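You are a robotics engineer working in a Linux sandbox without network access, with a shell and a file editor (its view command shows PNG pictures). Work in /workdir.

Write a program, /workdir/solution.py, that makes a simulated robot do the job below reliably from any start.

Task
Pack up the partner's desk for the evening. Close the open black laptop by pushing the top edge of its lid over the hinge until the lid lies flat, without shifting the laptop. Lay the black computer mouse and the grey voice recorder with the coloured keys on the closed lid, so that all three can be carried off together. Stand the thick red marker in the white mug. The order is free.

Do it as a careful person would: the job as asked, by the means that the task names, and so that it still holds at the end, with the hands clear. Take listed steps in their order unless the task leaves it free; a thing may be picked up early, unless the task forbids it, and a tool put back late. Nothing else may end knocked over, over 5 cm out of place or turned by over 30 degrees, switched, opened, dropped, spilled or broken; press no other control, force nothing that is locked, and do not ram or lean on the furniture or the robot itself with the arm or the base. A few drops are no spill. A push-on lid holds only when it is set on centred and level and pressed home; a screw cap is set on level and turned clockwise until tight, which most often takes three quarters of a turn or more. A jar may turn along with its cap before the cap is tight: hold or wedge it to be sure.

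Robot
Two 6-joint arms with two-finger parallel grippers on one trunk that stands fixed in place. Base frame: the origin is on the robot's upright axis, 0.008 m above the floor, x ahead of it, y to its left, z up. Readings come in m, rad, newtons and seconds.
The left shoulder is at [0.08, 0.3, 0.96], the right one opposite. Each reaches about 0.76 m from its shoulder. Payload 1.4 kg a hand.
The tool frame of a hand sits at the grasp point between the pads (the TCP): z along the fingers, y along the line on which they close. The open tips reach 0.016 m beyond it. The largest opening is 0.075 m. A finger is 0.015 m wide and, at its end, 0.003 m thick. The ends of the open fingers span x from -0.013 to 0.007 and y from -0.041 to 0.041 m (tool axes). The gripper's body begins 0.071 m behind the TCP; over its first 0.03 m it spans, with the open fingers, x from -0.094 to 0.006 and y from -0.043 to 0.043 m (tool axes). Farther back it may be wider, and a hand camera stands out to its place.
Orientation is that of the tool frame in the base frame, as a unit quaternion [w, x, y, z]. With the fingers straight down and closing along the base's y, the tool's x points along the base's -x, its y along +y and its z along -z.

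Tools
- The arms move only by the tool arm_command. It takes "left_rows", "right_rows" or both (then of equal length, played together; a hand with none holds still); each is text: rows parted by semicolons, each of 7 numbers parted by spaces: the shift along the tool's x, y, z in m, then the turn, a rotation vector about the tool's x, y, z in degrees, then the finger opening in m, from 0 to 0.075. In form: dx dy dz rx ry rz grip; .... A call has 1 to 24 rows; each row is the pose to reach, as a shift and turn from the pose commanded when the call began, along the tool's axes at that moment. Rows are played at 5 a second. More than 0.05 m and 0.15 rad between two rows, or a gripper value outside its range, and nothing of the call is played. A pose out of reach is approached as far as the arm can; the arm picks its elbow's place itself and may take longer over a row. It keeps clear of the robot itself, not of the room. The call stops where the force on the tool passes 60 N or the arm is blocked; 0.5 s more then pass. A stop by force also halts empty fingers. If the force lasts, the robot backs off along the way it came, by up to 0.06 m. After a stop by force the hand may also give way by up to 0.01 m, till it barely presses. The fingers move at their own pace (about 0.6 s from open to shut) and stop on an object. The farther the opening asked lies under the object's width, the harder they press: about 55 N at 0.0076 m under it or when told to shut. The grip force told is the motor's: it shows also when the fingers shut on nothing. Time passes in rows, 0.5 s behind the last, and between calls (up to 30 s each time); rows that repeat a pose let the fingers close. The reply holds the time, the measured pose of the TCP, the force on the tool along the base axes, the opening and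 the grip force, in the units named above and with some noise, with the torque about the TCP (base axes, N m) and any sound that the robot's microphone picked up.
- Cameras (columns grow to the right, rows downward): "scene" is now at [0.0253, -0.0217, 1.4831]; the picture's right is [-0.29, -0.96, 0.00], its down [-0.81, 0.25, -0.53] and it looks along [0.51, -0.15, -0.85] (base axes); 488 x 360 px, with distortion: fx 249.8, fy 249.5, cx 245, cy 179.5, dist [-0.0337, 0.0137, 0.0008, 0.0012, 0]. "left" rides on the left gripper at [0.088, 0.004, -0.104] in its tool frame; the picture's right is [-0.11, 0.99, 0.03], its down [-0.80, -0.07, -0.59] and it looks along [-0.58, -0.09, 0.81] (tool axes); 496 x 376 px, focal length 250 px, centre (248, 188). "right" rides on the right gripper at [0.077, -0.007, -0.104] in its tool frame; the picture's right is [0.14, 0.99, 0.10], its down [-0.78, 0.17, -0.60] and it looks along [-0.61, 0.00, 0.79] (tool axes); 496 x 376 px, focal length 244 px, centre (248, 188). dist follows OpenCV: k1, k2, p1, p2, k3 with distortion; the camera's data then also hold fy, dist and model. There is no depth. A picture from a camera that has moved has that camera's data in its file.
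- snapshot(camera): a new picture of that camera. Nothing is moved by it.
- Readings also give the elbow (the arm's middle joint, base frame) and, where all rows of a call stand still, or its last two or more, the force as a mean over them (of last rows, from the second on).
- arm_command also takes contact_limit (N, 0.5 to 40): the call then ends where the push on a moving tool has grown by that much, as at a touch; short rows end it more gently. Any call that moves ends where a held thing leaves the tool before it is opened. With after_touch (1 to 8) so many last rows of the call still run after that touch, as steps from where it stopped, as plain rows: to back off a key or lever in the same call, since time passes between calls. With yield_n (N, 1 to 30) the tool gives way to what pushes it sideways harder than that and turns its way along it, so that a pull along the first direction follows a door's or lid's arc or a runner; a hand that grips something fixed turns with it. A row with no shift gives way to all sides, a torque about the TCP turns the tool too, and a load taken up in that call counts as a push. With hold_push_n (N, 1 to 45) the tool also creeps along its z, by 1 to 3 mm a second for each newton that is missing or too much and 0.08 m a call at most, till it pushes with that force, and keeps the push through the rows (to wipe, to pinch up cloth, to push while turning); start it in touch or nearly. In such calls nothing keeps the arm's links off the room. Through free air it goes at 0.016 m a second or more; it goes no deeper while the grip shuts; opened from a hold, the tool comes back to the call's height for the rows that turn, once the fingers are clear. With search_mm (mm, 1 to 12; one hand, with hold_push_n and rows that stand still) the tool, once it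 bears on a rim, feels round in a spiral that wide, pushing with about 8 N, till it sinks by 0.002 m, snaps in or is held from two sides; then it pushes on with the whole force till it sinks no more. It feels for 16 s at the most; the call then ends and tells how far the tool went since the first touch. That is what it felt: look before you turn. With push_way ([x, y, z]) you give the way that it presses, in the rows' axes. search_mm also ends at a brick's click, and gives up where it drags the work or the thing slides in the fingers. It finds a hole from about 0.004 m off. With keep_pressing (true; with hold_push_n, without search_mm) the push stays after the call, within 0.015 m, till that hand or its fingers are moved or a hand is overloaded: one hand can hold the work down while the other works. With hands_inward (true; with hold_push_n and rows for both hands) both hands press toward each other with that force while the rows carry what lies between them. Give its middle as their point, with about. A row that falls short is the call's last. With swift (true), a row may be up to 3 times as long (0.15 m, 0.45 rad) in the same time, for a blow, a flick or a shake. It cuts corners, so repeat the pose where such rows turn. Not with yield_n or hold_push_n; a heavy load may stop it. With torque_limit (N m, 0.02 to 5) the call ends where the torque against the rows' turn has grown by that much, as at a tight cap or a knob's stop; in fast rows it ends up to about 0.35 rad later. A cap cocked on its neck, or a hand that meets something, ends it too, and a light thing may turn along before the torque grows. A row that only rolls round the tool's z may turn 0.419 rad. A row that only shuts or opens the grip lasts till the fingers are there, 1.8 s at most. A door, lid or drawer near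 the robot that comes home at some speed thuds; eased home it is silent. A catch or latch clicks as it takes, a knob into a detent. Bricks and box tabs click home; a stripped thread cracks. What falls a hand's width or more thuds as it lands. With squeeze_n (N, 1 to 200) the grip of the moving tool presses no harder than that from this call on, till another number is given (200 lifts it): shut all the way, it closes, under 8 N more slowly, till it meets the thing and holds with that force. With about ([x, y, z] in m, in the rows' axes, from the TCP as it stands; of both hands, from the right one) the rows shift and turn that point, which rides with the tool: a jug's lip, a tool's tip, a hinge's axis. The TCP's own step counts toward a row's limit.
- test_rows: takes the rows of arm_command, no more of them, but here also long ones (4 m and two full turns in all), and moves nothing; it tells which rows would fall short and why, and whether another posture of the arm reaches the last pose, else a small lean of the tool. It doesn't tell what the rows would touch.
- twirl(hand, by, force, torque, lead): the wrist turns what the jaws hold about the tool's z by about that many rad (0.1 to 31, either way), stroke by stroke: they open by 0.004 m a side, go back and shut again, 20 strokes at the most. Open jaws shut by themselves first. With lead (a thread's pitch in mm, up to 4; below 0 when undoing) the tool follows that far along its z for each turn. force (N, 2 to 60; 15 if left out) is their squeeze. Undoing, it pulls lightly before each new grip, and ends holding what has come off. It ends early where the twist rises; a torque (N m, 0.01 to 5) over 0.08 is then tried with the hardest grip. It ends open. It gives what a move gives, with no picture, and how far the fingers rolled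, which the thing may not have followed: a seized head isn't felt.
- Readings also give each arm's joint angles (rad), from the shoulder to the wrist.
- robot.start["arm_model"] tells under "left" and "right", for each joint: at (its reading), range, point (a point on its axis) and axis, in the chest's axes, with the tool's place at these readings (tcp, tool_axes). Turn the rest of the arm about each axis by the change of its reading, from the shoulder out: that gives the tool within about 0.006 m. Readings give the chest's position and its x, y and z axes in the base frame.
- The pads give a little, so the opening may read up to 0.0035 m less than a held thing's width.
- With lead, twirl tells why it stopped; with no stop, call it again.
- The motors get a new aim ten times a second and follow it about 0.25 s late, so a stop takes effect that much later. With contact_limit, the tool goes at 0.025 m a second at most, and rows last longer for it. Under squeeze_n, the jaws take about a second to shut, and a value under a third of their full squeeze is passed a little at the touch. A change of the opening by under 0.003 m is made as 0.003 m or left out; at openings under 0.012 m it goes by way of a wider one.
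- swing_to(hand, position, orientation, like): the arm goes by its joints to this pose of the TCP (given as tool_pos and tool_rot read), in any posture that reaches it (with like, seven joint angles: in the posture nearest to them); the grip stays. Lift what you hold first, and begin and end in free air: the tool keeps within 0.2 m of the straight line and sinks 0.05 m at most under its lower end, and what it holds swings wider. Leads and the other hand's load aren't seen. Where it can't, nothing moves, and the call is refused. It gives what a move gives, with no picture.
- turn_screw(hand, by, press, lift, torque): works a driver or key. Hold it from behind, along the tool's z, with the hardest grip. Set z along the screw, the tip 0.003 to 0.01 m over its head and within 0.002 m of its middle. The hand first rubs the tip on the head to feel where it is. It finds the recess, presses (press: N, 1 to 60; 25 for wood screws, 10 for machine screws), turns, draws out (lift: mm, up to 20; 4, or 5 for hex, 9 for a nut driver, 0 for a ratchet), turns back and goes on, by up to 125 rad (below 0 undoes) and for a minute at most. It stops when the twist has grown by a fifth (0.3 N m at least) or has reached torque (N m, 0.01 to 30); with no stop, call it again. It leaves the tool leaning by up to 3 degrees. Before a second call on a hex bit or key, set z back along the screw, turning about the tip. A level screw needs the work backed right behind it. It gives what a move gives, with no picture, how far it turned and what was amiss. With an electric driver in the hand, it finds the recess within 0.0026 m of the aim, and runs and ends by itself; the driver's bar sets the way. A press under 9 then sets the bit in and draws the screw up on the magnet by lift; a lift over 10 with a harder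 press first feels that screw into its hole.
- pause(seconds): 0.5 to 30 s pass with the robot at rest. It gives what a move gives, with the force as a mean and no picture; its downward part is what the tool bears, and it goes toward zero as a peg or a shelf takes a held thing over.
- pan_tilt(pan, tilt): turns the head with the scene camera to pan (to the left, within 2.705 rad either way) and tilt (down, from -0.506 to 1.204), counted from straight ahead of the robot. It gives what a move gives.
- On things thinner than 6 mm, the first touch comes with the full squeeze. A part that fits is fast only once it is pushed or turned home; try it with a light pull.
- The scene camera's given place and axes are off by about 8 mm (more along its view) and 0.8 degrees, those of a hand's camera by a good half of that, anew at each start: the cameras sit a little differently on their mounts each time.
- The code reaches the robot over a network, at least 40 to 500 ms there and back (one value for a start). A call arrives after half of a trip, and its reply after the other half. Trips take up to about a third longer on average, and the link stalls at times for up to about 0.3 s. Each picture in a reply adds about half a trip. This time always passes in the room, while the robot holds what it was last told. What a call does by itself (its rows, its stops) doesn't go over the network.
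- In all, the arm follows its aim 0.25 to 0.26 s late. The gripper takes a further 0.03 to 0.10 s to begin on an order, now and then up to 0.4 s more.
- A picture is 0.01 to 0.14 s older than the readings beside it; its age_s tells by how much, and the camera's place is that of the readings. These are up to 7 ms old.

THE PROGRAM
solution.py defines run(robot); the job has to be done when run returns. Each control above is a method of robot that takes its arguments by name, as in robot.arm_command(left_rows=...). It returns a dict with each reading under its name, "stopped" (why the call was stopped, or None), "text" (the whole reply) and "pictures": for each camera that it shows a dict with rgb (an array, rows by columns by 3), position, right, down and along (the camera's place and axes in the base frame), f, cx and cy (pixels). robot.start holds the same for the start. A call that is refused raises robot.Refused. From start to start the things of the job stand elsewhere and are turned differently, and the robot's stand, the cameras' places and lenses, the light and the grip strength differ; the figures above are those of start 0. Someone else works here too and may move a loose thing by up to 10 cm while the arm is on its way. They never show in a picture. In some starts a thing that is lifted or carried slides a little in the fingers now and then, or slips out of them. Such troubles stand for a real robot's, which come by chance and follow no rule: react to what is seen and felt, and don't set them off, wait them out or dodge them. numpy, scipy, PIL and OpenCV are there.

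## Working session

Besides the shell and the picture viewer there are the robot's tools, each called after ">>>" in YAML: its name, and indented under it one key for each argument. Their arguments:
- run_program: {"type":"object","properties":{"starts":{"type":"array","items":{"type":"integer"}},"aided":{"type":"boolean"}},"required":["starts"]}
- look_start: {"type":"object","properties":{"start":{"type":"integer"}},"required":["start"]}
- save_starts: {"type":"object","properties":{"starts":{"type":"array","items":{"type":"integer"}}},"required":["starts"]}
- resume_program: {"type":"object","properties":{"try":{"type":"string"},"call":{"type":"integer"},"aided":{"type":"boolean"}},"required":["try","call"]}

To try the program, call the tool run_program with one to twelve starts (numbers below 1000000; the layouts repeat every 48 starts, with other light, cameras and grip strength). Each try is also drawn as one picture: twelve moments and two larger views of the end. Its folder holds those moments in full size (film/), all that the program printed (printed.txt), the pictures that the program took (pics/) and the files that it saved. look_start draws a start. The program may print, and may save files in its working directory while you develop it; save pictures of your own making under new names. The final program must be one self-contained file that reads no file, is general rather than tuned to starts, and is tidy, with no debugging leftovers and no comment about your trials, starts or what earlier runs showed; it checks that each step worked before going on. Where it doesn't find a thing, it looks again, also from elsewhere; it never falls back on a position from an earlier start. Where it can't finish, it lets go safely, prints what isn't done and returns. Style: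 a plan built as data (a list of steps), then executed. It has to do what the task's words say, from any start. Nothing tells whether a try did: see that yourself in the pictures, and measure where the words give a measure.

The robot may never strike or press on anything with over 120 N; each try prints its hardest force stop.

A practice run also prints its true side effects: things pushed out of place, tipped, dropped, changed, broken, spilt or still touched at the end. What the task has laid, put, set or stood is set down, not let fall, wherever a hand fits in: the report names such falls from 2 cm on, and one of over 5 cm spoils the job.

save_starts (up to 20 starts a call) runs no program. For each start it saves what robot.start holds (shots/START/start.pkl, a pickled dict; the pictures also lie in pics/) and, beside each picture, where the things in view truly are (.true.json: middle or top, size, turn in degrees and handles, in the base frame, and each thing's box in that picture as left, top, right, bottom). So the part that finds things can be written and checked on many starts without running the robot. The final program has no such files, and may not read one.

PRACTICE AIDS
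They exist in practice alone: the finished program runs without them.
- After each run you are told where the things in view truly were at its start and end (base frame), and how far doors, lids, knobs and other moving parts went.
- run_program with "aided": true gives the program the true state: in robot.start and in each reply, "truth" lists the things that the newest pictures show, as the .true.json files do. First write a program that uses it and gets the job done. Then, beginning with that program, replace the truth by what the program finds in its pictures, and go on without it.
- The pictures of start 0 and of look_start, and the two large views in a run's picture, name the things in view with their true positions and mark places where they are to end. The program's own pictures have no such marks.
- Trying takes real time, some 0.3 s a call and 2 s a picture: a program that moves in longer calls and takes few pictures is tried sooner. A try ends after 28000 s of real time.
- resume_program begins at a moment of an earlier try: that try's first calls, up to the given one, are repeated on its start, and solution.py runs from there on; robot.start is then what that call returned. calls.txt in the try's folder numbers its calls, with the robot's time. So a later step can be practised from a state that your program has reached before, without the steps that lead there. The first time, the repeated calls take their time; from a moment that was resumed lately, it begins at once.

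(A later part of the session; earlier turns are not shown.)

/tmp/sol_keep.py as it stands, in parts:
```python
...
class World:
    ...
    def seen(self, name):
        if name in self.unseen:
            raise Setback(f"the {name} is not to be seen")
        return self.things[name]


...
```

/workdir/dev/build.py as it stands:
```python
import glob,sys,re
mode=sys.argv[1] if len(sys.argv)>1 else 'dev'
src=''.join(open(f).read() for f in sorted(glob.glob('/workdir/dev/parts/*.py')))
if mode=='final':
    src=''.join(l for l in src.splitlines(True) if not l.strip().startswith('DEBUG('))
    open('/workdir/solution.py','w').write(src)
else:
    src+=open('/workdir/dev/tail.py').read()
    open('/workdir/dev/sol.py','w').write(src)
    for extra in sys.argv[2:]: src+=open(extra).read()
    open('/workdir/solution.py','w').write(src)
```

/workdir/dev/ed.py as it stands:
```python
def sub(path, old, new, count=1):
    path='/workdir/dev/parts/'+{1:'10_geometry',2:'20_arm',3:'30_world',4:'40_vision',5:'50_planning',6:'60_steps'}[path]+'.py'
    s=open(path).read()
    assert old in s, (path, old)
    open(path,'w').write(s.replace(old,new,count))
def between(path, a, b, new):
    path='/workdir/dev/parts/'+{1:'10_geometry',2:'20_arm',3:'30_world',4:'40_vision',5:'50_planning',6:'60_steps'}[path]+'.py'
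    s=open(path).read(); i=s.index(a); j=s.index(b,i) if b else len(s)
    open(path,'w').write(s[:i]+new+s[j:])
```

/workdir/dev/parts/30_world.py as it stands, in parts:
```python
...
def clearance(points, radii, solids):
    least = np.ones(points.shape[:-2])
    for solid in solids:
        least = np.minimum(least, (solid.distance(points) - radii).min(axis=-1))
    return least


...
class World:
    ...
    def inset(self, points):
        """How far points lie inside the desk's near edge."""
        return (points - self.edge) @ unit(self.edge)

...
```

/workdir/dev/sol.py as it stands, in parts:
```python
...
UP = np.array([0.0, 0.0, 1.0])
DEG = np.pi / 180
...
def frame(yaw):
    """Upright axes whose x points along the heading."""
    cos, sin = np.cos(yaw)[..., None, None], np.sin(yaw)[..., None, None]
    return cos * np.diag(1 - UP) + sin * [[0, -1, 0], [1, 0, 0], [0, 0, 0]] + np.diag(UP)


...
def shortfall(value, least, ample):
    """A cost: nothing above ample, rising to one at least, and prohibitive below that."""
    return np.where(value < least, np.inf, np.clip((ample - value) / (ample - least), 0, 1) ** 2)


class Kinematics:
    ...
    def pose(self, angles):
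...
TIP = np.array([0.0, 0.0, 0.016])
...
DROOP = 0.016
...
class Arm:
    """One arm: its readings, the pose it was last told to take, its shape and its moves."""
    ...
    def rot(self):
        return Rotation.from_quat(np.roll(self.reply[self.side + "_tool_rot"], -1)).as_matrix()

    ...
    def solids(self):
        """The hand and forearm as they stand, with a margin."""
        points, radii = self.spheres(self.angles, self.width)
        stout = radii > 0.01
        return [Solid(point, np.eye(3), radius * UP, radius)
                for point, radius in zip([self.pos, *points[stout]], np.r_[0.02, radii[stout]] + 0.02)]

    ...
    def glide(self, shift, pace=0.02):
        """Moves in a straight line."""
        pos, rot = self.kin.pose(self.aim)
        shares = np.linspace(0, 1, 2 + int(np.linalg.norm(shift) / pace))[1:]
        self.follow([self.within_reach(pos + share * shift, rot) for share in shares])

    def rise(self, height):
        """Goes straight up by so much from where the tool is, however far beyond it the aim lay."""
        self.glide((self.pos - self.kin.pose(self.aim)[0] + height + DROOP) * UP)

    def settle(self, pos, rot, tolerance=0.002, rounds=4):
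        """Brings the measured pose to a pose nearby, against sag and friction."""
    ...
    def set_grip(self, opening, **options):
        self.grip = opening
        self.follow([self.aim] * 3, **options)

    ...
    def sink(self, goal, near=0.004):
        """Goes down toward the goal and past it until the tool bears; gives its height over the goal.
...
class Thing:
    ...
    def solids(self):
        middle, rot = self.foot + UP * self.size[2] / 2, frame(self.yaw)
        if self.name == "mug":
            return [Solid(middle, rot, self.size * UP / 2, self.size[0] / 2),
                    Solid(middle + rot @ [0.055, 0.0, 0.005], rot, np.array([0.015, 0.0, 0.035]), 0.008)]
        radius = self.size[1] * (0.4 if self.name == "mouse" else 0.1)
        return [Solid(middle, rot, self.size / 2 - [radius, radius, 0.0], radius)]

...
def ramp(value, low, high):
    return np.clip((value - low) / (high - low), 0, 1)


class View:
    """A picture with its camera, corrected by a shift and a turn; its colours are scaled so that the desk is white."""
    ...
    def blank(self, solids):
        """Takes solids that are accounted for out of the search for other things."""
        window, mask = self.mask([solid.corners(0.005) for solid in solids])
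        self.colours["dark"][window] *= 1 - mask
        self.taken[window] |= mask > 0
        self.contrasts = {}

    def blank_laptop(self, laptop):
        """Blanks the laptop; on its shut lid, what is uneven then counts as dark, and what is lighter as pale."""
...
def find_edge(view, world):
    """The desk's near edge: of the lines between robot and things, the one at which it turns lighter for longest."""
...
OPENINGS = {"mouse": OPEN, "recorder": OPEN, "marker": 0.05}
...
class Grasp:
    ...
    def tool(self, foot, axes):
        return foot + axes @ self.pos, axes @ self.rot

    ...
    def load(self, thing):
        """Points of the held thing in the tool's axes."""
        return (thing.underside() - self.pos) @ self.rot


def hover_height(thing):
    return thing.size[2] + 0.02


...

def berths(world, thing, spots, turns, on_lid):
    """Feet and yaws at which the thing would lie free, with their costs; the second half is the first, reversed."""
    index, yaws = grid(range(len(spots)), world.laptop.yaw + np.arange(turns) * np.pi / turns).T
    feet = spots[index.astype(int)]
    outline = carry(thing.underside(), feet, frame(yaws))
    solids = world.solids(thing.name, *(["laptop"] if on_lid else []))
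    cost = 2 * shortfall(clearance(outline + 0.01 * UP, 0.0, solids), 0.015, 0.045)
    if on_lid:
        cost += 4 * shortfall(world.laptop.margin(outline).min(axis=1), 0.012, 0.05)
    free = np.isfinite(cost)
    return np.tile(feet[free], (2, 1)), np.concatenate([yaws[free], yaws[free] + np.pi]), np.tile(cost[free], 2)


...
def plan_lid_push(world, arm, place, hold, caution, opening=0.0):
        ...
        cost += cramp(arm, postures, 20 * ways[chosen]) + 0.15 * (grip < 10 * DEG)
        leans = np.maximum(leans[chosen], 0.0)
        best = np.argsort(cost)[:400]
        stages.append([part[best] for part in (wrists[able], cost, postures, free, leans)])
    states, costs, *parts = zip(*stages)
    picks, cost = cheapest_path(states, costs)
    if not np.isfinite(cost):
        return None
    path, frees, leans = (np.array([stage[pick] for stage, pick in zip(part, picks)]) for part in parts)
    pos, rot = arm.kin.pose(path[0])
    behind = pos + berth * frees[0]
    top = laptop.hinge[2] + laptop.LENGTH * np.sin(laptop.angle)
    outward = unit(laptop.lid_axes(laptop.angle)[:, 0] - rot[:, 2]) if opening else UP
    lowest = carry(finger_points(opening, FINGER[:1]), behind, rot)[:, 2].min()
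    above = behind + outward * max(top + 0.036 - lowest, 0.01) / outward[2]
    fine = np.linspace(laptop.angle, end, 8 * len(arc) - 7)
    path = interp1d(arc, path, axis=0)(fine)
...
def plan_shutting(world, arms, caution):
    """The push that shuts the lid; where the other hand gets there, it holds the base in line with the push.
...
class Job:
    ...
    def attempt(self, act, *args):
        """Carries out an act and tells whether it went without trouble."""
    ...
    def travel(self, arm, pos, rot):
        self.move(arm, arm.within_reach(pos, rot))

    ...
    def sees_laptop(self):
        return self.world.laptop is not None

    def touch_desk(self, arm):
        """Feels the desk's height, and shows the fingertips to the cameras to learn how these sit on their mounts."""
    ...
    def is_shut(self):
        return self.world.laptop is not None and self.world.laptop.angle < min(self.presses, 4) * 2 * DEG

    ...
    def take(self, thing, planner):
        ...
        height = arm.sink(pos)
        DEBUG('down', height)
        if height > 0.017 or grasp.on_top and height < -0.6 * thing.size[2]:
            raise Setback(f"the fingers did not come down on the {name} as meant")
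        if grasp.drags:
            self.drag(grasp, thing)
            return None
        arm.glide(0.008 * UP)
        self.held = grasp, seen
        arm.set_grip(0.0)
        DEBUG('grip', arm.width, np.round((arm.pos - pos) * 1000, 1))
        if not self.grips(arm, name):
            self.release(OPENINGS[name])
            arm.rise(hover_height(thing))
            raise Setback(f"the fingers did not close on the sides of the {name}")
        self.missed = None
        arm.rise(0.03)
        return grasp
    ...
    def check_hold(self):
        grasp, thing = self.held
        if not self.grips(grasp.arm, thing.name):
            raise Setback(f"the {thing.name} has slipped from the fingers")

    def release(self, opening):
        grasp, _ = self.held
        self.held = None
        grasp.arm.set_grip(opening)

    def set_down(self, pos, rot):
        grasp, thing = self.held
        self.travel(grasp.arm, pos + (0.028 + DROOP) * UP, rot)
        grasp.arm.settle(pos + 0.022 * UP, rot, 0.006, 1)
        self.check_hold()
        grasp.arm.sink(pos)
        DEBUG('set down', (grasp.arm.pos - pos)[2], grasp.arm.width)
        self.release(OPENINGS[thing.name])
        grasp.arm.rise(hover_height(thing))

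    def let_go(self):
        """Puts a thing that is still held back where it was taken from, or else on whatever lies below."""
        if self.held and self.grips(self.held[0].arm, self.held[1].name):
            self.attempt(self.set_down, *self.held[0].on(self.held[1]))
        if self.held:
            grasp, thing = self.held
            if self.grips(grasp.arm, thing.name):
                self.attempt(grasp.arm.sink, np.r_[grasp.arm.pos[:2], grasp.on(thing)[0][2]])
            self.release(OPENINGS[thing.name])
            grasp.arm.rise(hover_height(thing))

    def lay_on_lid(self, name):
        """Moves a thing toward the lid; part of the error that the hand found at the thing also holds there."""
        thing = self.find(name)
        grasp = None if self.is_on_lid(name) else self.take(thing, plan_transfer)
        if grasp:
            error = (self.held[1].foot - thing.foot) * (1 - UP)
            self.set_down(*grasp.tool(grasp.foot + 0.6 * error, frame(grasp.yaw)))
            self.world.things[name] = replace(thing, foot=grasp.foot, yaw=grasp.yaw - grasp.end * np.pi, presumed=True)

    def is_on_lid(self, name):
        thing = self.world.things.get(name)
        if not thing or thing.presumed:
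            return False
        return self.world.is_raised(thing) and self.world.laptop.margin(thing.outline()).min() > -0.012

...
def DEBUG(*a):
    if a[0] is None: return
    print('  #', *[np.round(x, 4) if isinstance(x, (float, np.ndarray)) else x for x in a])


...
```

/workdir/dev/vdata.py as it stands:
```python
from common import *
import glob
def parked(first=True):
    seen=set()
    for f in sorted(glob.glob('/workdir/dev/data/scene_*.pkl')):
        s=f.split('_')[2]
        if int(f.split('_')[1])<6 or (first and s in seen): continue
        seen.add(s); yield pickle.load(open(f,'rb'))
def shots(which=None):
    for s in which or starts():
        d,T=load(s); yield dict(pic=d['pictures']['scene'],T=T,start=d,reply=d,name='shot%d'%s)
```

View /tmp/d0.png

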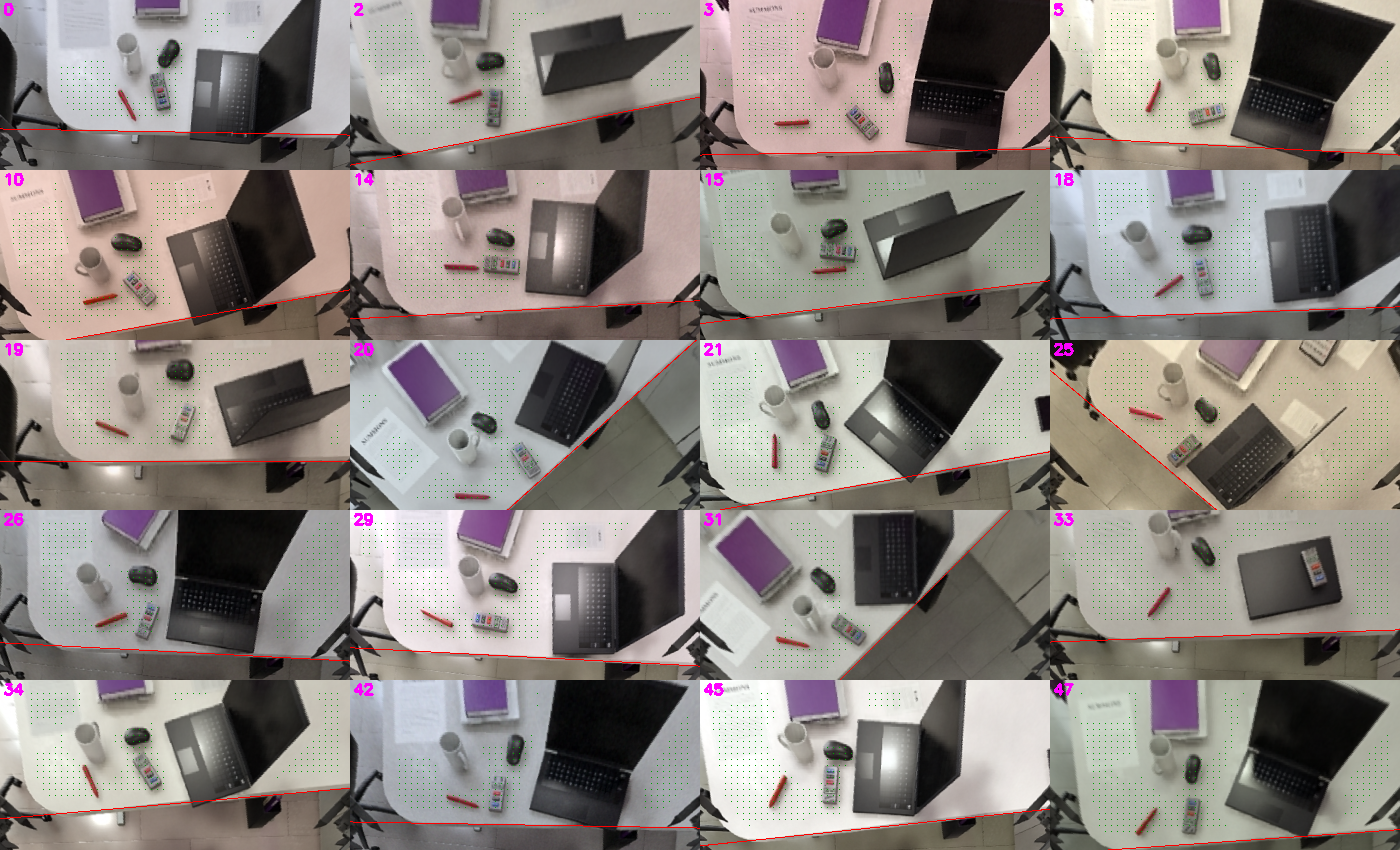

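```bash
cd /workdir/dev; cat > /tmp/e2.py <<'E'
import sys; sys.path.insert(0,'/workdir/dev')
from ed import *
sub(5,'''def berths(world, thing, spots, turns, on_lid):''','''def brink(world, points):
    """A cost, from 0 to 1, for bearing down near or beyond the desk's edge."""
    return ramp(world.inset(points), 0.08, -0.01) ** 2


def berths(world, thing, spots, turns, on_lid):''')
sub(5,'''    cost = 2 * shortfall(clearance(outline + 0.01 * UP, 0.0, solids), 0.015, 0.045)
''','''    cost = 2 * shortfall(clearance(outline + 0.01 * UP, 0.0, solids), 0.015, 0.045) + 2 * brink(world, feet)
''')
sub(5,'''    path, frees, leans = (np.array(''','''    forward = laptop.DEPTH / 2 - (hold.lever if hold else 0.0)
    cost += 2 * brink(world, laptop.foot + frame(laptop.yaw) @ [forward, place, 0.0])
    path, frees, leans = (np.array(''')
sub(6,'''        return self.world.laptop is not None

''','''        return "laptop" not in self.world.unseen

''')
sub(6,'''        return self.world.laptop is not None and self.world.laptop.angle''','''        return self.sees_laptop() and self.world.laptop.angle''')
sub(6,'''        if not thing or thing.presumed:
''','''        if not thing or thing.presumed or not self.sees_laptop():
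''')
sub(6,'''        self.held = grasp, seen
''','''        self.held = grasp, replace(seen, foot=seen.foot + height * UP)
''')
sub(6,'''        grasp.arm.set_grip(opening)
''','''        self.attempt(grasp.arm.set_grip, opening)
''')
between(6,'''    def set_down(self, pos, rot):''','''    def let_go(self):''','''    def set_down(self, pos, rot):
        grasp, thing = self.held
        arm = grasp.arm
        self.travel(arm, pos + (0.028 + DROOP) * UP, rot)
        arm.settle(pos + 0.022 * UP, rot, 0.006, 1)
        self.check_hold()
        arm.sink(pos, 0.01)
        DEBUG('set down', (arm.pos - pos)[2], arm.width)
        arm.glide(0.005 * UP)
        self.release(OPENINGS[thing.name])
        arm.rise(hover_height(thing))

''')
between(6,'''            error = (self.held[1].foot - thing.foot)''','''            self.world.things[name] = replace(thing, foot=grasp.foot''','''            self.set_down(*grasp.tool(grasp.foot + 0.6 * (self.held[1].foot - thing.foot), frame(grasp.yaw)))
''')
E
python3 /tmp/e2.py; python3 build.py dev; cat feas_lid.py | head -40; cat pushes.sh; cat common.py
```

```text
from feas import *
f=lambda a:' '.join('%.0f'%x for x in a)
for s in [int(a) for a in sys.argv[1:]] or starts():
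    arms,w=setup(s); t=time.time()
    p=plan_shutting(w,arms); a=p.arm.side[0]; h=p.hold; P=p.path[::24]
    if h: pos,rot=h.arm.kin.pose(h.posture)
    print(s,'%.0fs'%(time.time()-t),a,'%.2f'%p.cost,'min %.0f'%p.caps.min(),'| pitch',f(P[:,1:4].sum(1)/DEG),'| side',f(P[:,4]/DEG),'| roll',f(P[::2,5]/DEG),'| lean',f(p.leans[::24]/DEG),'| H %.0fN until %.0f g%.2f'%(h.force,h.until/DEG,h.grip) if h else 'NOHOLD',h and np.round((pos+rot@TIP-w.laptop.foot)@frame(w.laptop.yaw),3)[:2],h and round(np.degrees(np.arcsin(-rot[2,2]))),flush=True)
for d in /workdir/runs/$1*; do echo "== ${d##*/}"; grep -e '# plan' -e survey -e Setback -e harder $d/debug.txt | sed -E 's/.*survey [^)]*(a[0-9.]+\/[0-9.-]+).*/-> \1/; s/.*survey .* (a[0-9.]+).*/-> \1/; s/  */ /g; s/^ # //; s/Setback: (.{0,28}).*/!\1/; s/harder ([0-9]+) .* ([^ ]+)$/h\1:\2/' | tail -n +3 | tr '\n' ' ' | sed 's/plan/\n plan/g' | cut -c1-200; echo; done
import pickle, json, numpy as np, cv2, os
def load(s):
    d=pickle.load(open(f'/workdir/shots/{s}/start.pkl','rb'))
    T={}
    for c in ['left','right','scene']:
        for t in json.load(open(f'/workdir/shots/{s}/pics/000_{c}.true.json'))['things']:
            T[t['name']]=t
    return d,T
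def starts():
    return sorted(int(x) for x in os.listdir('/workdir/shots'))
def sheet(ims,cols,path,scale=1):
    h=max(i.shape[0] for i in ims); w=max(i.shape[1] for i in ims)
    rows=(len(ims)+cols-1)//cols
    S=np.zeros((rows*h,cols*w,3),np.uint8)
    for k,i in enumerate(ims):
        if i.ndim==2: i=np.dstack([i]*3)
        S[k//cols*h:k//cols*h+i.shape[0],k%cols*w:k%cols*w+i.shape[1]]=i
    if scale!=1: S=cv2.resize(S,None,fx=scale,fy=scale,interpolation=cv2.INTER_CUBIC)
    cv2.imwrite(path,S[:,:,::-1])
from scipy.spatial.transform import Rotation
from scipy.optimize import least_squares
import itertools
np.set_printoptions(precision=4,suppress=True,linewidth=160)
def rotm(q): return Rotation.from_quat(q,scalar_first=True).as_matrix()
def proj(c,P,dp=np.zeros(3),w=np.zeros(3)):
    A=np.array([c['right'],c['down'],c['along']])@Rotation.from_rotvec(w).as_matrix().T
    q=(np.asarray(P)-c['position']-dp)@A.T; x=q[...,0]/q[...,2];y=q[...,1]/q[...,2]
    if 'dist' in c:
        k1,k2,p1,p2,k3=c['dist'];r=x*x+y*y;g=1+k1*r+k2*r*r
        x,y=x*g+2*p1*x*y+p2*(r+2*x*x),y*g+p1*(r+2*y*y)+2*p2*x*y
    return np.stack([c['cx']+c['f']*x,c['cy']+c.get('fy',c['f'])*y],-1)
def corners(t):
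    return np.array(list(itertools.product([-.5,.5],repeat=3)))*t['size']@Rotation.from_euler('z',t['yaw'],degrees=True).as_matrix().T+t['centre']
def truecam(c,things):
    H,W=c['rgb'].shape[:2]
    def res(x):
        out=[]
        for t in things:
            if 'box' not in t: continue
            b=np.array(t['box'],float); ok=(b>[0,0,0,0])&(b<[W-1,H-1,W-1,H-1])
            if t['name'] in('mug','marker','computer mouse','voice recorder','mobile phone'):
                u=proj(c,corners(t),x[:3],x[3:]); out+=list((np.r_[u.min(0),u.max(0)]-b)[ok])
            elif t['name'].endswith('key') and ok.all():
                out+=list(proj(c,t['centre'],x[:3],x[3:])-(b[:2]+b[2:])/2)
        return np.r_[out,x[:3]/0.03]
    r=least_squares(res,np.zeros(6),loss='soft_l1'); return r.x,np.sqrt(np.mean(r.fun**2)),len(r.fun)-3
```

```bash
cd /workdir/dev; cat > desk_t3.py <<'E'
from desk_t import *
import sol,common
from multiprocessing import Pool
d,T=common.load(0)
class R: start=d
arms=[Arm(R,'left'),Arm(R,'right')]; arms[0].other,arms[1].other=arms[::-1]
B=sol.brink
def desc(w):
    p=plan_shutting(w,arms,0); pos,rot=p.arm.kin.pose(p.path[0]); pl=((pos+rot@TIP-w.laptop.foot)@frame(w.laptop.yaw))[1]
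    return '%s%+.2f c%.2f%s'%(p.arm.side[0],pl,p.cost,' H%.0f'%p.hold.force if p.hold else '')
def one(a):
    name,p,w=a
    v=View(p,np.zeros(6),w.desk,2); v.blank_laptop(w.laptop)
    for t in w.things.values(): v.blank(t.solids()[:1])
    w.edge=find_edge(v,w); out=[str(name)]
    for ang in (w.laptop.angle,35*DEG):
        w.laptop.angle=ang
        sol.brink=lambda w,p:0; a=desc(w); sol.brink=B; out.append(a+' -> '+desc(w))
    return ' | '.join(out)
if __name__=='__main__':
    for l in Pool(2).imap(one,[a for a in load() if a[0] in (1008,243,1013,250,251,261,122,1039,130,131,37,40,42,44,47,1012,1040,115)]): print(l,flush=True)
E
time OMP_NUM_THREADS=1 python3 desk_t3.py
```

```text
1008 | r+0.14 c0.36 H33 -> r+0.08 c0.46 H33 | r-0.00 c0.19 -> r-0.00 c0.19
243 | r-0.14 c1.07 H33 -> r-0.14 c1.07 H33 | r+0.00 c0.20 -> r-0.13 c0.82
1012 | r-0.08 c1.43 H33 -> r-0.08 c1.43 H33 | r-0.00 c0.25 -> r-0.13 c0.41
1013 | r-0.08 c1.12 H33 -> r-0.13 c1.13 H33 | r+0.13 c0.20 -> r-0.13 c0.82
250 | r+0.08 c0.47 H33 -> r+0.08 c0.49 H33 | r+0.13 c0.19 -> r+0.00 c0.19
251 | r+0.08 c0.36 H33 -> r+0.08 c0.36 H33 | r+0.13 c0.19 -> r-0.00 c0.19
115 | r+0.13 c2.26 -> r+0.13 c2.26 | r+0.13 c0.28 -> r+0.13 c0.28
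261 | r+0.14 c0.95 H33 -> r+0.08 c1.16 H33 | r+0.13 c0.19 -> r-0.00 c0.30
122 | r-0.08 c1.15 H33 -> r-0.08 c1.15 H33 | r+0.13 c0.22 -> r-0.13 c0.59
1039 | r+0.13 c0.44 H32 -> r+0.13 c0.44 H32 | r+0.13 c0.31 -> r+0.13 c0.31
1040 | r-0.08 c0.88 H33 -> r-0.08 c0.88 H33 | r+0.13 c0.20 -> r-0.13 c0.76
130 | r+0.13 c0.57 H33 -> r+0.08 c0.73 H33 | r+0.13 c0.19 -> r-0.00 c0.40
131 | r+0.08 c0.35 H33 -> r+0.08 c0.35 H33 | r+0.13 c0.19 -> r+0.13 c0.19
37 | r+0.08 c0.95 H33 -> r+0.08 c0.95 H33 | r+0.13 c0.20 -> r-0.00 c0.24
40 | r+0.08 c0.89 H30 -> r+0.08 c0.93 H30 | r+0.13 c0.19 -> r-0.00 c0.20
42 | r-0.08 c0.94 H33 -> r-0.08 c0.94 H33 | r+0.13 c0.20 -> r-0.13 c0.48
44 | r-0.13 c1.30 H33 -> r-0.13 c1.30 H33 | r+0.13 c0.20 -> r+0.00 c0.23
47 | r-0.08 c0.80 H33 -> r-0.08 c0.80 H33 | r+0.13 c0.19 -> r+0.00 c0.22
real	2m18.817s
user	4m24.572s
sys	0m1.108s
```

>>> run_program:
  starts: [1013,1039,1012,1040,149,127,88,90,147,164]
  aided: true

```text
start 1013: the program ran to its end; ended at 605 s after 403 calls; force stops 0; side effects: none; picture: runs/056_start1013/film.png
truly, at the start (base frame, m): partner laptop lid middle [0.597, -0.277, 0.893], turned to 102.3 degrees (shut 0.0, open 105.0); computer mouse middle [0.67, 0.046, 0.771], turned 107.0 degrees; partner laptop middle [0.457, -0.231, 0.761], turned -108.0 degrees; voice recorder middle [0.478, 0.068, 0.765], turned 14.0 degrees; marker middle [0.557, 0.281, 0.763], turned 158.0 degrees; mug middle [0.667, 0.185, 0.801], turned -84.0 degrees; partner laptop print key middle [0.452, -0.387, 0.768], slid to -0.0 (shut 0.0, open 0.002); voice recorder record key middle [0.479, 0.065, 0.778], slid to -0.0 (shut 0.0, open 0.002); voice recorder stop key middle [0.484, 0.043, 0.778], slid to -0.0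 (shut 0.0, open 0.002); voice recorder play key middle [0.49, 0.022, 0.778], slid to -0.0 (shut 0.0, open 0.002)
truly, at the end (base frame, m): partner laptop lid middle [0.456, -0.231, 0.775], turned to -0.0 degrees (shut 0.0, open 105.0); computer mouse middle [0.441, -0.308, 0.796], turned 73.0 degrees; partner laptop middle [0.457, -0.231, 0.761], turned -108.0 degrees; voice recorder middle [0.492, -0.162, 0.789], turned 41.0 degrees; marker middle [0.659, 0.203, 0.824], turned -179.0 degrees; mug middle [0.671, 0.183, 0.801], turned -84.0 degrees; voice recorder stop key middle [0.509, -0.182, 0.802], slid to -0.0 (shut 0.0, open 0.002); voice recorder play key middle [0.523, -0.198, 0.802], slid to -0.0 (shut 0.0, open 0.002); voice recorder record key middle [0.494, -0.165, 0.802], slid to -0.0 (shut 0.0, open 0.002)
truly, parts that move: partner laptop lid turns from 0 (shut) to 105 (open) degrees: 102.3 at the start, -0 to 102.3 on the way, -0 at the end; partner laptop print key slides from 0 (shut) to 2 (open) mm: -0 at the start, -0 to -0 on the way, -0 at the end; voice recorder record key slides from 0 (shut) to 2 (open) mm: -0 at the start, -0 to -0 on the way, -0 at the end; voice recorder stop key slides from 0 (shut) to 2 (open) mm: -0 at the start, -0 to -0 on the way, -0 at the end; voice recorder play key slides from 0 (shut) to 2 (open) mm: -0 at the start, -0 to -0 on the way, -0 at the end
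The desk is packed up.

start 1039: the program ran to its end; ended at 370 s after 280 calls; force stops 0; side effects: none; picture: runs/056_start1039/film.png
truly, at the start (base frame, m): partner laptop lid middle [0.71, -0.181, 0.893], turned to 100.6 degrees (shut 0.0, open 105.0); computer mouse middle [0.618, 0.207, 0.773], turned -44.0 degrees; partner laptop middle [0.707, -0.037, 0.761], turned -179.0 degrees; voice recorder middle [0.423, 0.105, 0.764], turned -37.0 degrees; marker middle [0.377, 0.328, 0.762], turned 76.0 degrees; mug middle [0.45, 0.247, 0.801], turned -153.0 degrees; voice recorder record key middle [0.42, 0.102, 0.777], slid to -0.0 (shut 0.0, open 0.002); voice recorder stop key middle [0.407, 0.084, 0.777], slid to -0.0 (shut 0.0, open 0.002); voice recorder play key middle [0.394, 0.067, 0.777], slid to -0.0 (shut 0.0, open 0.002); partner laptop print key middle [0.559, -0.084, 0.768], slid to -0.0 (shut 0.0, open 0.002); summons sheet middle [0.461, 0.604, 0.754], its own corners [[0.284, 0.561, 0.754], [0.441, 0.423, 0.754], [0.637, 0.646, 0.754], [0.48, 0.784, 0.754]], 100% lying open; court diary middle [0.693, 0.462, 0.793], turned -48.0 degrees; paper stack middle [0.719, 0.479, 0.767], turned -48.0 degrees
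truly, at the end (base frame, m): partner laptop lid middle [0.707, -0.036, 0.775], turned to -0.0 degrees (shut 0.0, open 105.0); computer mouse middle [0.646, -0.095, 0.798], turned -90.0 degrees; partner laptop middle [0.707, -0.037, 0.761], turned -179.0 degrees; voice recorder middle [0.618, 0.006, 0.789], turned -92.0 degrees; marker middle [0.48, 0.259, 0.824], turned 76.0 degrees; mug middle [0.464, 0.239, 0.801], turned -149.0 degrees; summons sheet middle [0.461, 0.604, 0.754], its own corners [[0.284, 0.561, 0.754], [0.441, 0.423, 0.754], [0.637, 0.646, 0.754], [0.48, 0.784, 0.754]], 100% lying open
truly, parts that move: partner laptop lid turns from 0 (shut) to 105 (open) degrees: 100.6 at the start, -0 to 100.6 on the way, -0 at the end; voice recorder record key slides from 0 (shut) to 2 (open) mm: -0 at the start, -0 to -0 on the way, -0 at the end; voice recorder stop key slides from 0 (shut) to 2 (open) mm: -0 at the start, -0 to -0 on the way, -0 at the end; voice recorder play key slides from 0 (shut) to 2 (open) mm: -0 at the start, -0 to -0 on the way, -0 at the end; partner laptop print key slides from 0 (shut) to 2 (open) mm: -0 at the start, -0 to -0 on the way, -0 at the end
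Setback: the mouse is no longer where it was seen
The desk is packed up.

start 1012: the program ran to its end; ended at 511 s after 327 calls; force stops 0; side effects: none; picture: runs/056_start1012/film.png
truly, at the start (base frame, m): partner laptop lid middle [0.682, -0.181, 0.898], turned to 101.5 degrees (shut 0.0, open 105.0); computer mouse middle [0.642, 0.173, 0.776], turned 101.0 degrees; partner laptop middle [0.536, -0.175, 0.766], turned -92.0 degrees; voice recorder middle [0.458, 0.126, 0.769], turned 97.0 degrees; marker middle [0.517, 0.249, 0.767], turned -71.0 degrees; mug middle [0.624, 0.305, 0.806], turned 178.0 degrees; partner laptop print key middle [0.574, -0.326, 0.772], slid to -0.0 (shut 0.0, open 0.002); voice recorder record key middle [0.462, 0.127, 0.782], slid to -0.0 (shut 0.0, open 0.002); voice recorder stop key middle [0.483, 0.13, 0.782], slid to -0.0 (shut 0.0, open 0.002); voice recorder play key middle [0.505, 0.132, 0.782], slid to -0.0 (shut 0.0, open 0.002); partner laptop power key middle [0.628, -0.328, 0.772], slid to -0.0 (shut 0.0, open 0.002)
truly, at the end (base frame, m): partner laptop lid middle [0.535, -0.175, 0.78], turned to -0.0 degrees (shut 0.0, open 105.0); computer mouse middle [0.528, -0.213, 0.8], turned 13.0 degrees; partner laptop middle [0.536, -0.175, 0.766], turned -92.0 degrees; voice recorder middle [0.536, -0.08, 0.794], turned 90.0 degrees; marker middle [0.621, 0.292, 0.834], turned -136.0 degrees; mug middle [0.621, 0.304, 0.806], turned 175.0 degrees
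truly, parts that move: partner laptop lid turns from 0 (shut) to 105 (open) degrees: 101.5 at the start, -0 to 101.7 on the way, -0 at the end; partner laptop print key slides from 0 (shut) to 2 (open) mm: -0 at the start, -0 to -0 on the way, -0 at the end; voice recorder record key slides from 0 (shut) to 2 (open) mm: -0 at the start, -0 to -0 on the way, -0 at the end; voice recorder stop key slides from 0 (shut) to 2 (open) mm: -0 at the start, -0 to -0 on the way, -0 at the end; voice recorder play key slides from 0 (shut) to 2 (open) mm: -0 at the start, -0 to -0 on the way, -0 at the end; partner laptop power key slides from 0 (shut) to 2 (open) mm: -0 at the start, -0 to -0 on the way, -0 at the end
Setback: stopped in row 7 (left hand): the held thing left the tool; the commanded pose is now the measured one
The desk is packed up.

start 1040: the program ran to its end; ended at 395 s after 355 calls; force stops 0; side effects: none; picture: runs/056_start1040/film.png
truly, at the start (base frame, m): partner laptop lid middle [0.592, -0.272, 0.88], turned to 103.9 degrees (shut 0.0, open 105.0); computer mouse middle [0.571, 0.053, 0.761], turned -48.0 degrees; partner laptop middle [0.442, -0.279, 0.75], turned -88.0 degrees; voice recorder middle [0.366, -0.021, 0.753], turned 93.0 degrees; marker middle [0.4, 0.294, 0.751], turned 43.0 degrees; mug middle [0.561, 0.211, 0.79], turned 146.0 degrees; partner laptop print key middle [0.491, -0.426, 0.756], slid to -0.0 (shut 0.0, open 0.002); partner laptop power key middle [0.545, -0.424, 0.756], slid to -0.0 (shut 0.0, open 0.002); voice recorder stop key middle [0.392, -0.02, 0.766], slid to -0.0 (shut 0.0, open 0.002); voice recorder record key middle [0.37, -0.021, 0.766], slid to -0.0 (shut 0.0,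 open 0.002); voice recorder play key middle [0.414, -0.019, 0.766], slid to -0.0 (shut 0.0, open 0.002); summons sheet middle [0.731, 0.425, 0.742], its own corners [[0.57, 0.51, 0.743], [0.597, 0.302, 0.743], [0.891, 0.339, 0.743], [0.865, 0.548, 0.742]], 100% lying open; costs sheet middle [0.782, -0.226, 0.743], its own corners [[0.825, -0.146, 0.742], [0.721, -0.159, 0.742], [0.74, -0.306, 0.742], [0.844, -0.293, 0.742]], 100% lying open
truly, at the end (base frame, m): partner laptop lid middle [0.441, -0.279, 0.764], turned to -0.0 degrees (shut 0.0, open 105.0); computer mouse middle [0.457, -0.305, 0.785], turned -99.0 degrees; partner laptop middle [0.442, -0.279, 0.75], turned -88.0 degrees; voice recorder middle [0.436, -0.179, 0.778], turned 97.0 degrees; marker middle [0.585, 0.183, 0.816], turned -74.0 degrees; mug middle [0.562, 0.211, 0.79], turned 146.0 degrees; voice recorder record key middle [0.44, -0.178, 0.79], slid to -0.0 (shut 0.0, open 0.002); voice recorder stop key middle [0.461, -0.176, 0.79], slid to -0.0 (shut 0.0, open 0.002); voice recorder play key middle [0.483, -0.173, 0.79], slid to -0.0 (shut 0.0, open 0.002)
truly, parts that move: partner laptop lid turns from 0 (shut) to 105 (open) degrees: 103.9 at the start, -0 to 104 on the way, -0 at the end; partner laptop print key slides from 0 (shut) to 2 (open) mm: -0 at the start, -0 to -0 on the way, -0 at the end; partner laptop power key slides from 0 (shut) to 2 (open) mm: -0 at the start, -0 to -0 on the way, -0 at the end; voice recorder stop key slides from 0 (shut) to 2 (open) mm: -0 at the start, -0 to -0 on the way, -0 at the end; voice recorder record key slides from 0 (shut) to 2 (open) mm: -0 at the start, -0 to -0 on the way, -0 at the end; voice recorder play key slides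 from 0 (shut) to 2 (open) mm: -0 at the start, -0 to -0 on the way, -0 at the end
Setback: the right arm did not get to where it was sent
The desk is packed up.

start 149: the program ran to its end; ended at 441 s after 304 calls; force stops 0; side effects: none; picture: runs/056_start149/film.png
truly, at the start (base frame, m): partner laptop lid middle [0.597, -0.277, 0.893], turned to 102.3 degrees (shut 0.0, open 105.0); computer mouse middle [0.67, 0.046, 0.771], turned 107.0 degrees; partner laptop middle [0.457, -0.231, 0.761], turned -108.0 degrees; voice recorder middle [0.478, 0.068, 0.765], turned 14.0 degrees; marker middle [0.557, 0.281, 0.763], turned 158.0 degrees; mug middle [0.667, 0.185, 0.801], turned -84.0 degrees; partner laptop print key middle [0.452, -0.387, 0.768], slid to -0.0 (shut 0.0, open 0.002); partner laptop power key middle [0.503, -0.403, 0.768], slid to -0.0 (shut 0.0, open 0.002); voice recorder record key middle [0.479, 0.065, 0.778], slid to -0.0 (shut 0.0, open 0.002); voice recorder stop key middle [0.484, 0.043, 0.778], slid to -0.0 (shut 0.0, open 0.002); voice recorder play key middle [0.49, 0.022, 0.778], slid to -0.0 (shut 0.0, open 0.002)
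truly, at the end (base frame, m): partner laptop lid middle [0.456, -0.231, 0.775], turned to -0.0 degrees (shut 0.0, open 105.0); computer mouse middle [0.435, -0.305, 0.796], turned 162.0 degrees; partner laptop middle [0.457, -0.231, 0.761], turned -108.0 degrees; voice recorder middle [0.487, -0.161, 0.789], turned 42.0 degrees; marker middle [0.66, 0.208, 0.824], turned 150.0 degrees; mug middle [0.67, 0.183, 0.801], turned -84.0 degrees; voice recorder stop key middle [0.504, -0.18, 0.802], slid to -0.0 (shut 0.0, open 0.002); voice recorder play key middle [0.519, -0.197, 0.802], slid to -0.0 (shut 0.0, open 0.002); voice recorder record key middle [0.489, -0.164, 0.802], slid to -0.0 (shut 0.0, open 0.002)
truly, parts that move: partner laptop lid turns from 0 (shut) to 105 (open) degrees: 102.3 at the start, -0 to 102.3 on the way, -0 at the end; partner laptop print key slides from 0 (shut) to 2 (open) mm: -0 at the start, -0 to -0 on the way, -0 at the end; partner laptop power key slides from 0 (shut) to 2 (open) mm: -0 at the start, -0 to -0 on the way, -0 at the end; voice recorder record key slides from 0 (shut) to 2 (open) mm: -0 at the start, -0 to -0 on the way, -0 at the end; voice recorder stop key slides from 0 (shut) to 2 (open) mm: -0 at the start, -0 to -0 on the way, -0 at the end; voice recorder play key slides from 0 (shut) to 2 (open) mm: -0 at the start, -0 to -0 on the way, -0 at the end
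The desk is packed up.

start 127: the program ran to its end; ended at 419 s after 280 calls; force stops 0; side effects: none; picture: runs/056_start127/film.png
truly, at the start (base frame, m): partner laptop lid middle [0.71, -0.181, 0.893], turned to 100.6 degrees (shut 0.0, open 105.0); computer mouse middle [0.618, 0.207, 0.773], turned -44.0 degrees; partner laptop middle [0.707, -0.037, 0.761], turned -179.0 degrees; voice recorder middle [0.423, 0.105, 0.764], turned -37.0 degrees; marker middle [0.377, 0.328, 0.762], turned 76.0 degrees; mug middle [0.45, 0.247, 0.801], turned -153.0 degrees; voice recorder record key middle [0.42, 0.102, 0.777], slid to -0.0 (shut 0.0, open 0.002); voice recorder stop key middle [0.407, 0.084, 0.777], slid to -0.0 (shut 0.0, open 0.002); voice recorder play key middle [0.394, 0.067, 0.777], slid to -0.0 (shut 0.0, open 0.002); partner laptop power key middle [0.56, -0.137, 0.768], slid to -0.0 (shut 0.0, open 0.002); partner laptop print key middle [0.559, -0.084, 0.768], slid to -0.0 (shut 0.0, open 0.002); summons sheet middle [0.461, 0.604, 0.754], its own corners [[0.284, 0.561, 0.754], [0.441, 0.423, 0.754], [0.637, 0.646, 0.754], [0.48, 0.784, 0.754]], 100% lying open; court diary middle [0.693, 0.462, 0.793], turned -48.0 degrees; paper stack middle [0.719, 0.479, 0.767], turned -48.0 degrees
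truly, at the end (base frame, m): partner laptop lid middle [0.707, -0.036, 0.775], turned to -0.0 degrees (shut 0.0, open 105.0); computer mouse middle [0.675, -0.088, 0.798], turned -87.0 degrees; partner laptop middle [0.707, -0.037, 0.761], turned -179.0 degrees; voice recorder middle [0.636, 0.004, 0.789], turned -93.0 degrees; marker middle [0.477, 0.261, 0.823], turned 91.0 degrees; mug middle [0.458, 0.243, 0.801], turned -151.0 degrees; summons sheet middle [0.461, 0.604, 0.754], its own corners [[0.284, 0.561, 0.754], [0.441, 0.423, 0.754], [0.637, 0.646, 0.754], [0.48, 0.784, 0.754]], 100% lying open
truly, parts that move: partner laptop lid turns from 0 (shut) to 105 (open) degrees: 100.6 at the start, -0 to 100.6 on the way, -0 at the end; voice recorder record key slides from 0 (shut) to 2 (open) mm: -0 at the start, -0 to -0 on the way, -0 at the end; voice recorder stop key slides from 0 (shut) to 2 (open) mm: -0 at the start, -0 to -0 on the way, -0 at the end; voice recorder play key slides from 0 (shut) to 2 (open) mm: -0 at the start, -0 to -0 on the way, -0 at the end; partner laptop power key slides from 0 (shut) to 2 (open) mm: -0 at the start, -0 to -0 on the way, -0 at the end; partner laptop print key slides from 0 (shut) to 2 (open) mm: -0 at the start, -0 to -0 on the way, -0 at the end
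Setback: the mouse is no longer where it was seen
The desk is packed up.

start 88: the program ran to its end; ended at 700 s after 418 calls; force stops 0; side effects: partner laptop was pushed out of place; partner laptop hangs over the edge; picture: runs/056_start88/film.png
truly, at the start (base frame, m): partner laptop lid middle [0.645, -0.312, 0.879], turned to 105.0 degrees (shut 0.0, open 105.0); computer mouse middle [0.612, 0.142, 0.761], turned -162.0 degrees; partner laptop middle [0.524, -0.218, 0.749], turned -128.0 degrees; voice recorder middle [0.422, 0.115, 0.753], turned -65.0 degrees; marker middle [0.4, 0.252, 0.751], turned -6.0 degrees; mug middle [0.565, 0.292, 0.789], turned 153.0 degrees; partner laptop print key middle [0.467, -0.363, 0.756], slid to -0.0 (shut 0.0, open 0.002); partner laptop power key middle [0.509, -0.396, 0.756], slid to -0.0 (shut 0.0, open 0.002); voice recorder record key middle [0.418, 0.113, 0.765], slid to -0.0 (shut 0.0, open 0.002); voice recorder stop key middle [0.398, 0.103, 0.765], slid to -0.0 (shut 0.0, open 0.002); voice recorder play key middle [0.378, 0.094, 0.765], slid to -0.0 (shut 0.0, open 0.002); summons sheet middle [0.774, 0.482, 0.742], its own corners [[0.611, 0.564, 0.742], [0.642, 0.357, 0.742], [0.936, 0.4, 0.742], [0.905, 0.608, 0.742]], 100% lying open
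truly, at the end (base frame, m): partner laptop lid middle [0.459, -0.325, 0.762], turned to -0.0 degrees (shut 0.0, open 105.0); computer mouse middle [0.442, -0.352, 0.784], turned -73.0 degrees; partner laptop middle [0.46, -0.326, 0.748], turned -165.0 degrees; voice recorder middle [0.553, -0.301, 0.777], turned -163.0 degrees; marker middle [0.581, 0.285, 0.818], turned -106.0 degrees; mug middle [0.566, 0.289, 0.789], turned 153.0 degrees; voice recorder record key middle [0.552, -0.297, 0.79], slid to -0.0 (shut 0.0, open 0.002); voice recorder stop key middle [0.546, -0.276, 0.789], slid to -0.0 (shut 0.0, open 0.002); voice recorder play key middle [0.539, -0.255, 0.789], slid to -0.0 (shut 0.0, open 0.002)
truly, parts that move: partner laptop lid turns from 0 (shut) to 105 (open) degrees: 105 at the start, -0 to 105.4 on the way, -0 at the end; partner laptop print key slides from 0 (shut) to 2 (open) mm: -0 at the start, -0 to -0 on the way, -0 at the end; partner laptop power key slides from 0 (shut) to 2 (open) mm: -0 at the start, -0 to -0 on the way, -0 at the end; voice recorder record key slides from 0 (shut) to 2 (open) mm: -0 at the start, -0 to -0 on the way, -0 at the end; voice recorder stop key slides from 0 (shut) to 2 (open) mm: -0 at the start, -0 to -0 on the way, -0 at the end; voice recorder play key slides from 0 (shut) to 2 (open) mm: -0 at the start, -0 to -0 on the way, -0 at the end
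Setback: stopped in row 1 (right hand): the held thing left the tool; the commanded pose is now the measured one
Setback: stopped in row 3 (right hand): the held thing left the tool; the commanded pose is now the measured one
Not done: keep the laptop from shifting

start 90: the program ran to its end; ended at 483 s after 338 calls; force stops 0; side effects: none; picture: runs/056_start90/film.png
truly, at the start (base frame, m): partner laptop lid middle [0.628, -0.265, 0.891], turned to 105.0 degrees (shut 0.0, open 105.0); computer mouse middle [0.645, 0.036, 0.773], turned 78.0 degrees; partner laptop middle [0.48, -0.225, 0.761], turned -105.0 degrees; voice recorder middle [0.469, 0.108, 0.765], turned -98.0 degrees; marker middle [0.441, 0.245, 0.763], turned 71.0 degrees; mug middle [0.596, 0.252, 0.801], turned -136.0 degrees; partner laptop print key middle [0.483, -0.38, 0.768], slid to -0.0 (shut 0.0, open 0.002); voice recorder play key middle [0.422, 0.114, 0.778], slid to -0.0 (shut 0.0, open 0.002); voice recorder stop key middle [0.443, 0.111, 0.778], slid to -0.0 (shut 0.0, open 0.002); voice recorder record key middle [0.465, 0.108, 0.778], slid to -0.0 (shut 0.0, open 0.002)
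truly, at the end (base frame, m): partner laptop lid middle [0.479, -0.224, 0.775], turned to -0.0 degrees (shut 0.0, open 105.0); computer mouse middle [0.47, -0.249, 0.797], turned 58.0 degrees; partner laptop middle [0.48, -0.225, 0.761], turned -105.0 degrees; voice recorder middle [0.504, -0.133, 0.789], turned -105.0 degrees; marker middle [0.614, 0.254, 0.823], turned -67.0 degrees; mug middle [0.597, 0.251, 0.801], turned -136.0 degrees; voice recorder play key middle [0.458, -0.121, 0.802], slid to -0.0 (shut 0.0, open 0.002); voice recorder stop key middle [0.479, -0.126, 0.802], slid to -0.0 (shut 0.0, open 0.002)
truly, parts that move: partner laptop lid turns from 0 (shut) to 105 (open) degrees: 105 at the start, -0 to 105 on the way, -0 at the end; partner laptop print key slides from 0 (shut) to 2 (open) mm: -0 at the start, -0 to -0 on the way, -0 at the end; voice recorder play key slides from 0 (shut) to 2 (open) mm: -0 at the start, -0 to -0 on the way, -0 at the end; voice recorder stop key slides from 0 (shut) to 2 (open) mm: -0 at the start, -0 to -0 on the way, -0 at the end; voice recorder record key slides from 0 (shut) to 2 (open) mm: -0 at the start, -0 to -0 on the way, -0 at the end; partner laptop power key slides from 0 (shut) to 2 (open) mm: -0 at the start, -0 to -0 on the way, -0 at the end
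The desk is packed up.

start 147: the program ran to its end; ended at 408 s after 269 calls; force stops 0; side effects: none; picture: runs/056_start147/film.png
truly, at the start (base frame, m): partner laptop lid middle [0.609, -0.326, 0.885], turned to 105.0 degrees (shut 0.0, open 105.0); computer mouse middle [0.611, -0.034, 0.768], turned -83.0 degrees; partner laptop middle [0.458, -0.305, 0.755], turned -98.0 degrees; voice recorder middle [0.435, 0.058, 0.758], turned 133.0 degrees; marker middle [0.436, 0.341, 0.756], turned -87.0 degrees; mug middle [0.625, 0.204, 0.795], turned 63.0 degrees; partner laptop print key middle [0.48, -0.459, 0.762], slid to -0.0 (shut 0.0, open 0.002); partner laptop power key middle [0.533, -0.466, 0.762], slid to -0.0 (shut 0.0, open 0.002); voice recorder play key middle [0.47, 0.091, 0.771], slid to -0.0 (shut 0.0, open 0.002); voice recorder stop key middle [0.454, 0.076, 0.771], slid to -0.0 (shut 0.0, open 0.002); voice recorder record key middle [0.438, 0.06, 0.771], slid to -0.0 (shut 0.0, open 0.002); summons sheet middle [0.792, 0.442, 0.748], its own corners [[0.634, 0.533, 0.748], [0.654, 0.324, 0.748], [0.95, 0.351, 0.748], [0.93, 0.56, 0.748]], 100% lying open
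truly, at the end (base frame, m): partner laptop lid middle [0.457, -0.305, 0.769], turned to -0.0 degrees (shut 0.0, open 105.0); computer mouse middle [0.456, -0.33, 0.792], turned -108.0 degrees; partner laptop middle [0.458, -0.305, 0.755], turned -98.0 degrees; voice recorder middle [0.469, -0.2, 0.783], turned 82.0 degrees; marker middle [0.625, 0.189, 0.823], turned -81.0 degrees; mug middle [0.625, 0.204, 0.795], turned 63.0 degrees; voice recorder record key middle [0.473, -0.201, 0.796], slid to -0.0 (shut 0.0, open 0.002); voice recorder stop key middle [0.495, -0.204, 0.796], slid to -0.0 (shut 0.0, open 0.002); voice recorder play key middle [0.516, -0.207, 0.796], slid to -0.0 (shut 0.0, open 0.002)
truly, parts that move: partner laptop lid turns from 0 (shut) to 105 (open) degrees: 105 at the start, -0 to 105 on the way, -0 at the end; partner laptop print key slides from 0 (shut) to 2 (open) mm: -0 at the start, -0 to -0 on the way, -0 at the end; partner laptop power key slides from 0 (shut) to 2 (open) mm: -0 at the start, -0 to -0 on the way, -0 at the end; voice recorder play key slides from 0 (shut) to 2 (open) mm: -0 at the start, -0 to -0 on the way, -0 at the end; voice recorder stop key slides from 0 (shut) to 2 (open) mm: -0 at the start, -0 to -0 on the way, -0 at the end; voice recorder record key slides from 0 (shut) to 2 (open) mm: -0 at the start, -0 to -0 on the way, -0 at the end
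The desk is packed up.

start 164: the program ran to its end; ended at 458 s after 342 calls; force stops 0; side effects: none; picture: runs/056_start164/film.png
truly, at the start (base frame, m): partner laptop lid middle [0.633, -0.288, 0.891], turned to 105.0 degrees (shut 0.0, open 105.0); computer mouse middle [0.569, 0.156, 0.772], turned -26.0 degrees; partner laptop middle [0.694, -0.148, 0.761], turned 157.0 degrees; voice recorder middle [0.424, -0.011, 0.764], turned 125.0 degrees; marker middle [0.28, 0.197, 0.762], turned 89.0 degrees; mug middle [0.46, 0.21, 0.801], turned -56.0 degrees; summons sheet middle [0.465, 0.517, 0.754], its own corners [[0.287, 0.481, 0.754], [0.44, 0.337, 0.754], [0.643, 0.553, 0.754], [0.49, 0.697, 0.754]], 100% lying open; voice recorder play key middle [0.464, 0.016, 0.777], slid to -0.0 (shut 0.0, open 0.002); partner laptop print key middle [0.54, -0.128, 0.768], slid to -0.0 (shut 0.0, open 0.002); voice recorder stop key middle [0.446, 0.004, 0.777], slid to -0.0 (shut 0.0, open 0.002); court diary middle [0.703, 0.378, 0.794], turned -52.0 degrees; voice recorder record key middle [0.428, -0.009, 0.777], slid to -0.0 (shut 0.0, open 0.002); paper stack middle [0.729, 0.39, 0.768], turned -52.0 degrees
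truly, at the end (base frame, m): partner laptop lid middle [0.694, -0.147, 0.775], turned to -0.0 degrees (shut 0.0, open 105.0); computer mouse middle [0.634, -0.098, 0.797], turned -83.0 degrees; partner laptop middle [0.694, -0.148, 0.761], turned 157.0 degrees; voice recorder middle [0.715, -0.206, 0.789], turned 70.0 degrees; marker middle [0.46, 0.229, 0.83], turned 58.0 degrees; mug middle [0.464, 0.209, 0.801], turned -58.0 degrees; summons sheet middle [0.465, 0.517, 0.754], its own corners [[0.286, 0.481, 0.754], [0.439, 0.337, 0.754], [0.643, 0.553, 0.754], [0.49, 0.697, 0.754]], 100% lying open
truly, parts that move: partner laptop lid turns from 0 (shut) to 105 (open) degrees: 105 at the start, -0 to 105 on the way, -0 at the end; voice recorder play key slides from 0 (shut) to 2 (open) mm: -0 at the start, -0 to -0 on the way, -0 at the end; partner laptop print key slides from 0 (shut) to 2 (open) mm: -0 at the start, -0 to -0 on the way, -0 at the end; voice recorder stop key slides from 0 (shut) to 2 (open) mm: -0 at the start, -0 to -0 on the way, -0 at the end; voice recorder record key slides from 0 (shut) to 2 (open) mm: -0 at the start, -0 to -0 on the way, -0 at the end
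Setback: stopped in row 11 (left hand): the held thing left the tool; the commanded pose is now the measured one
Setback: the mouse is no longer where it was seen
The desk is packed up.
```

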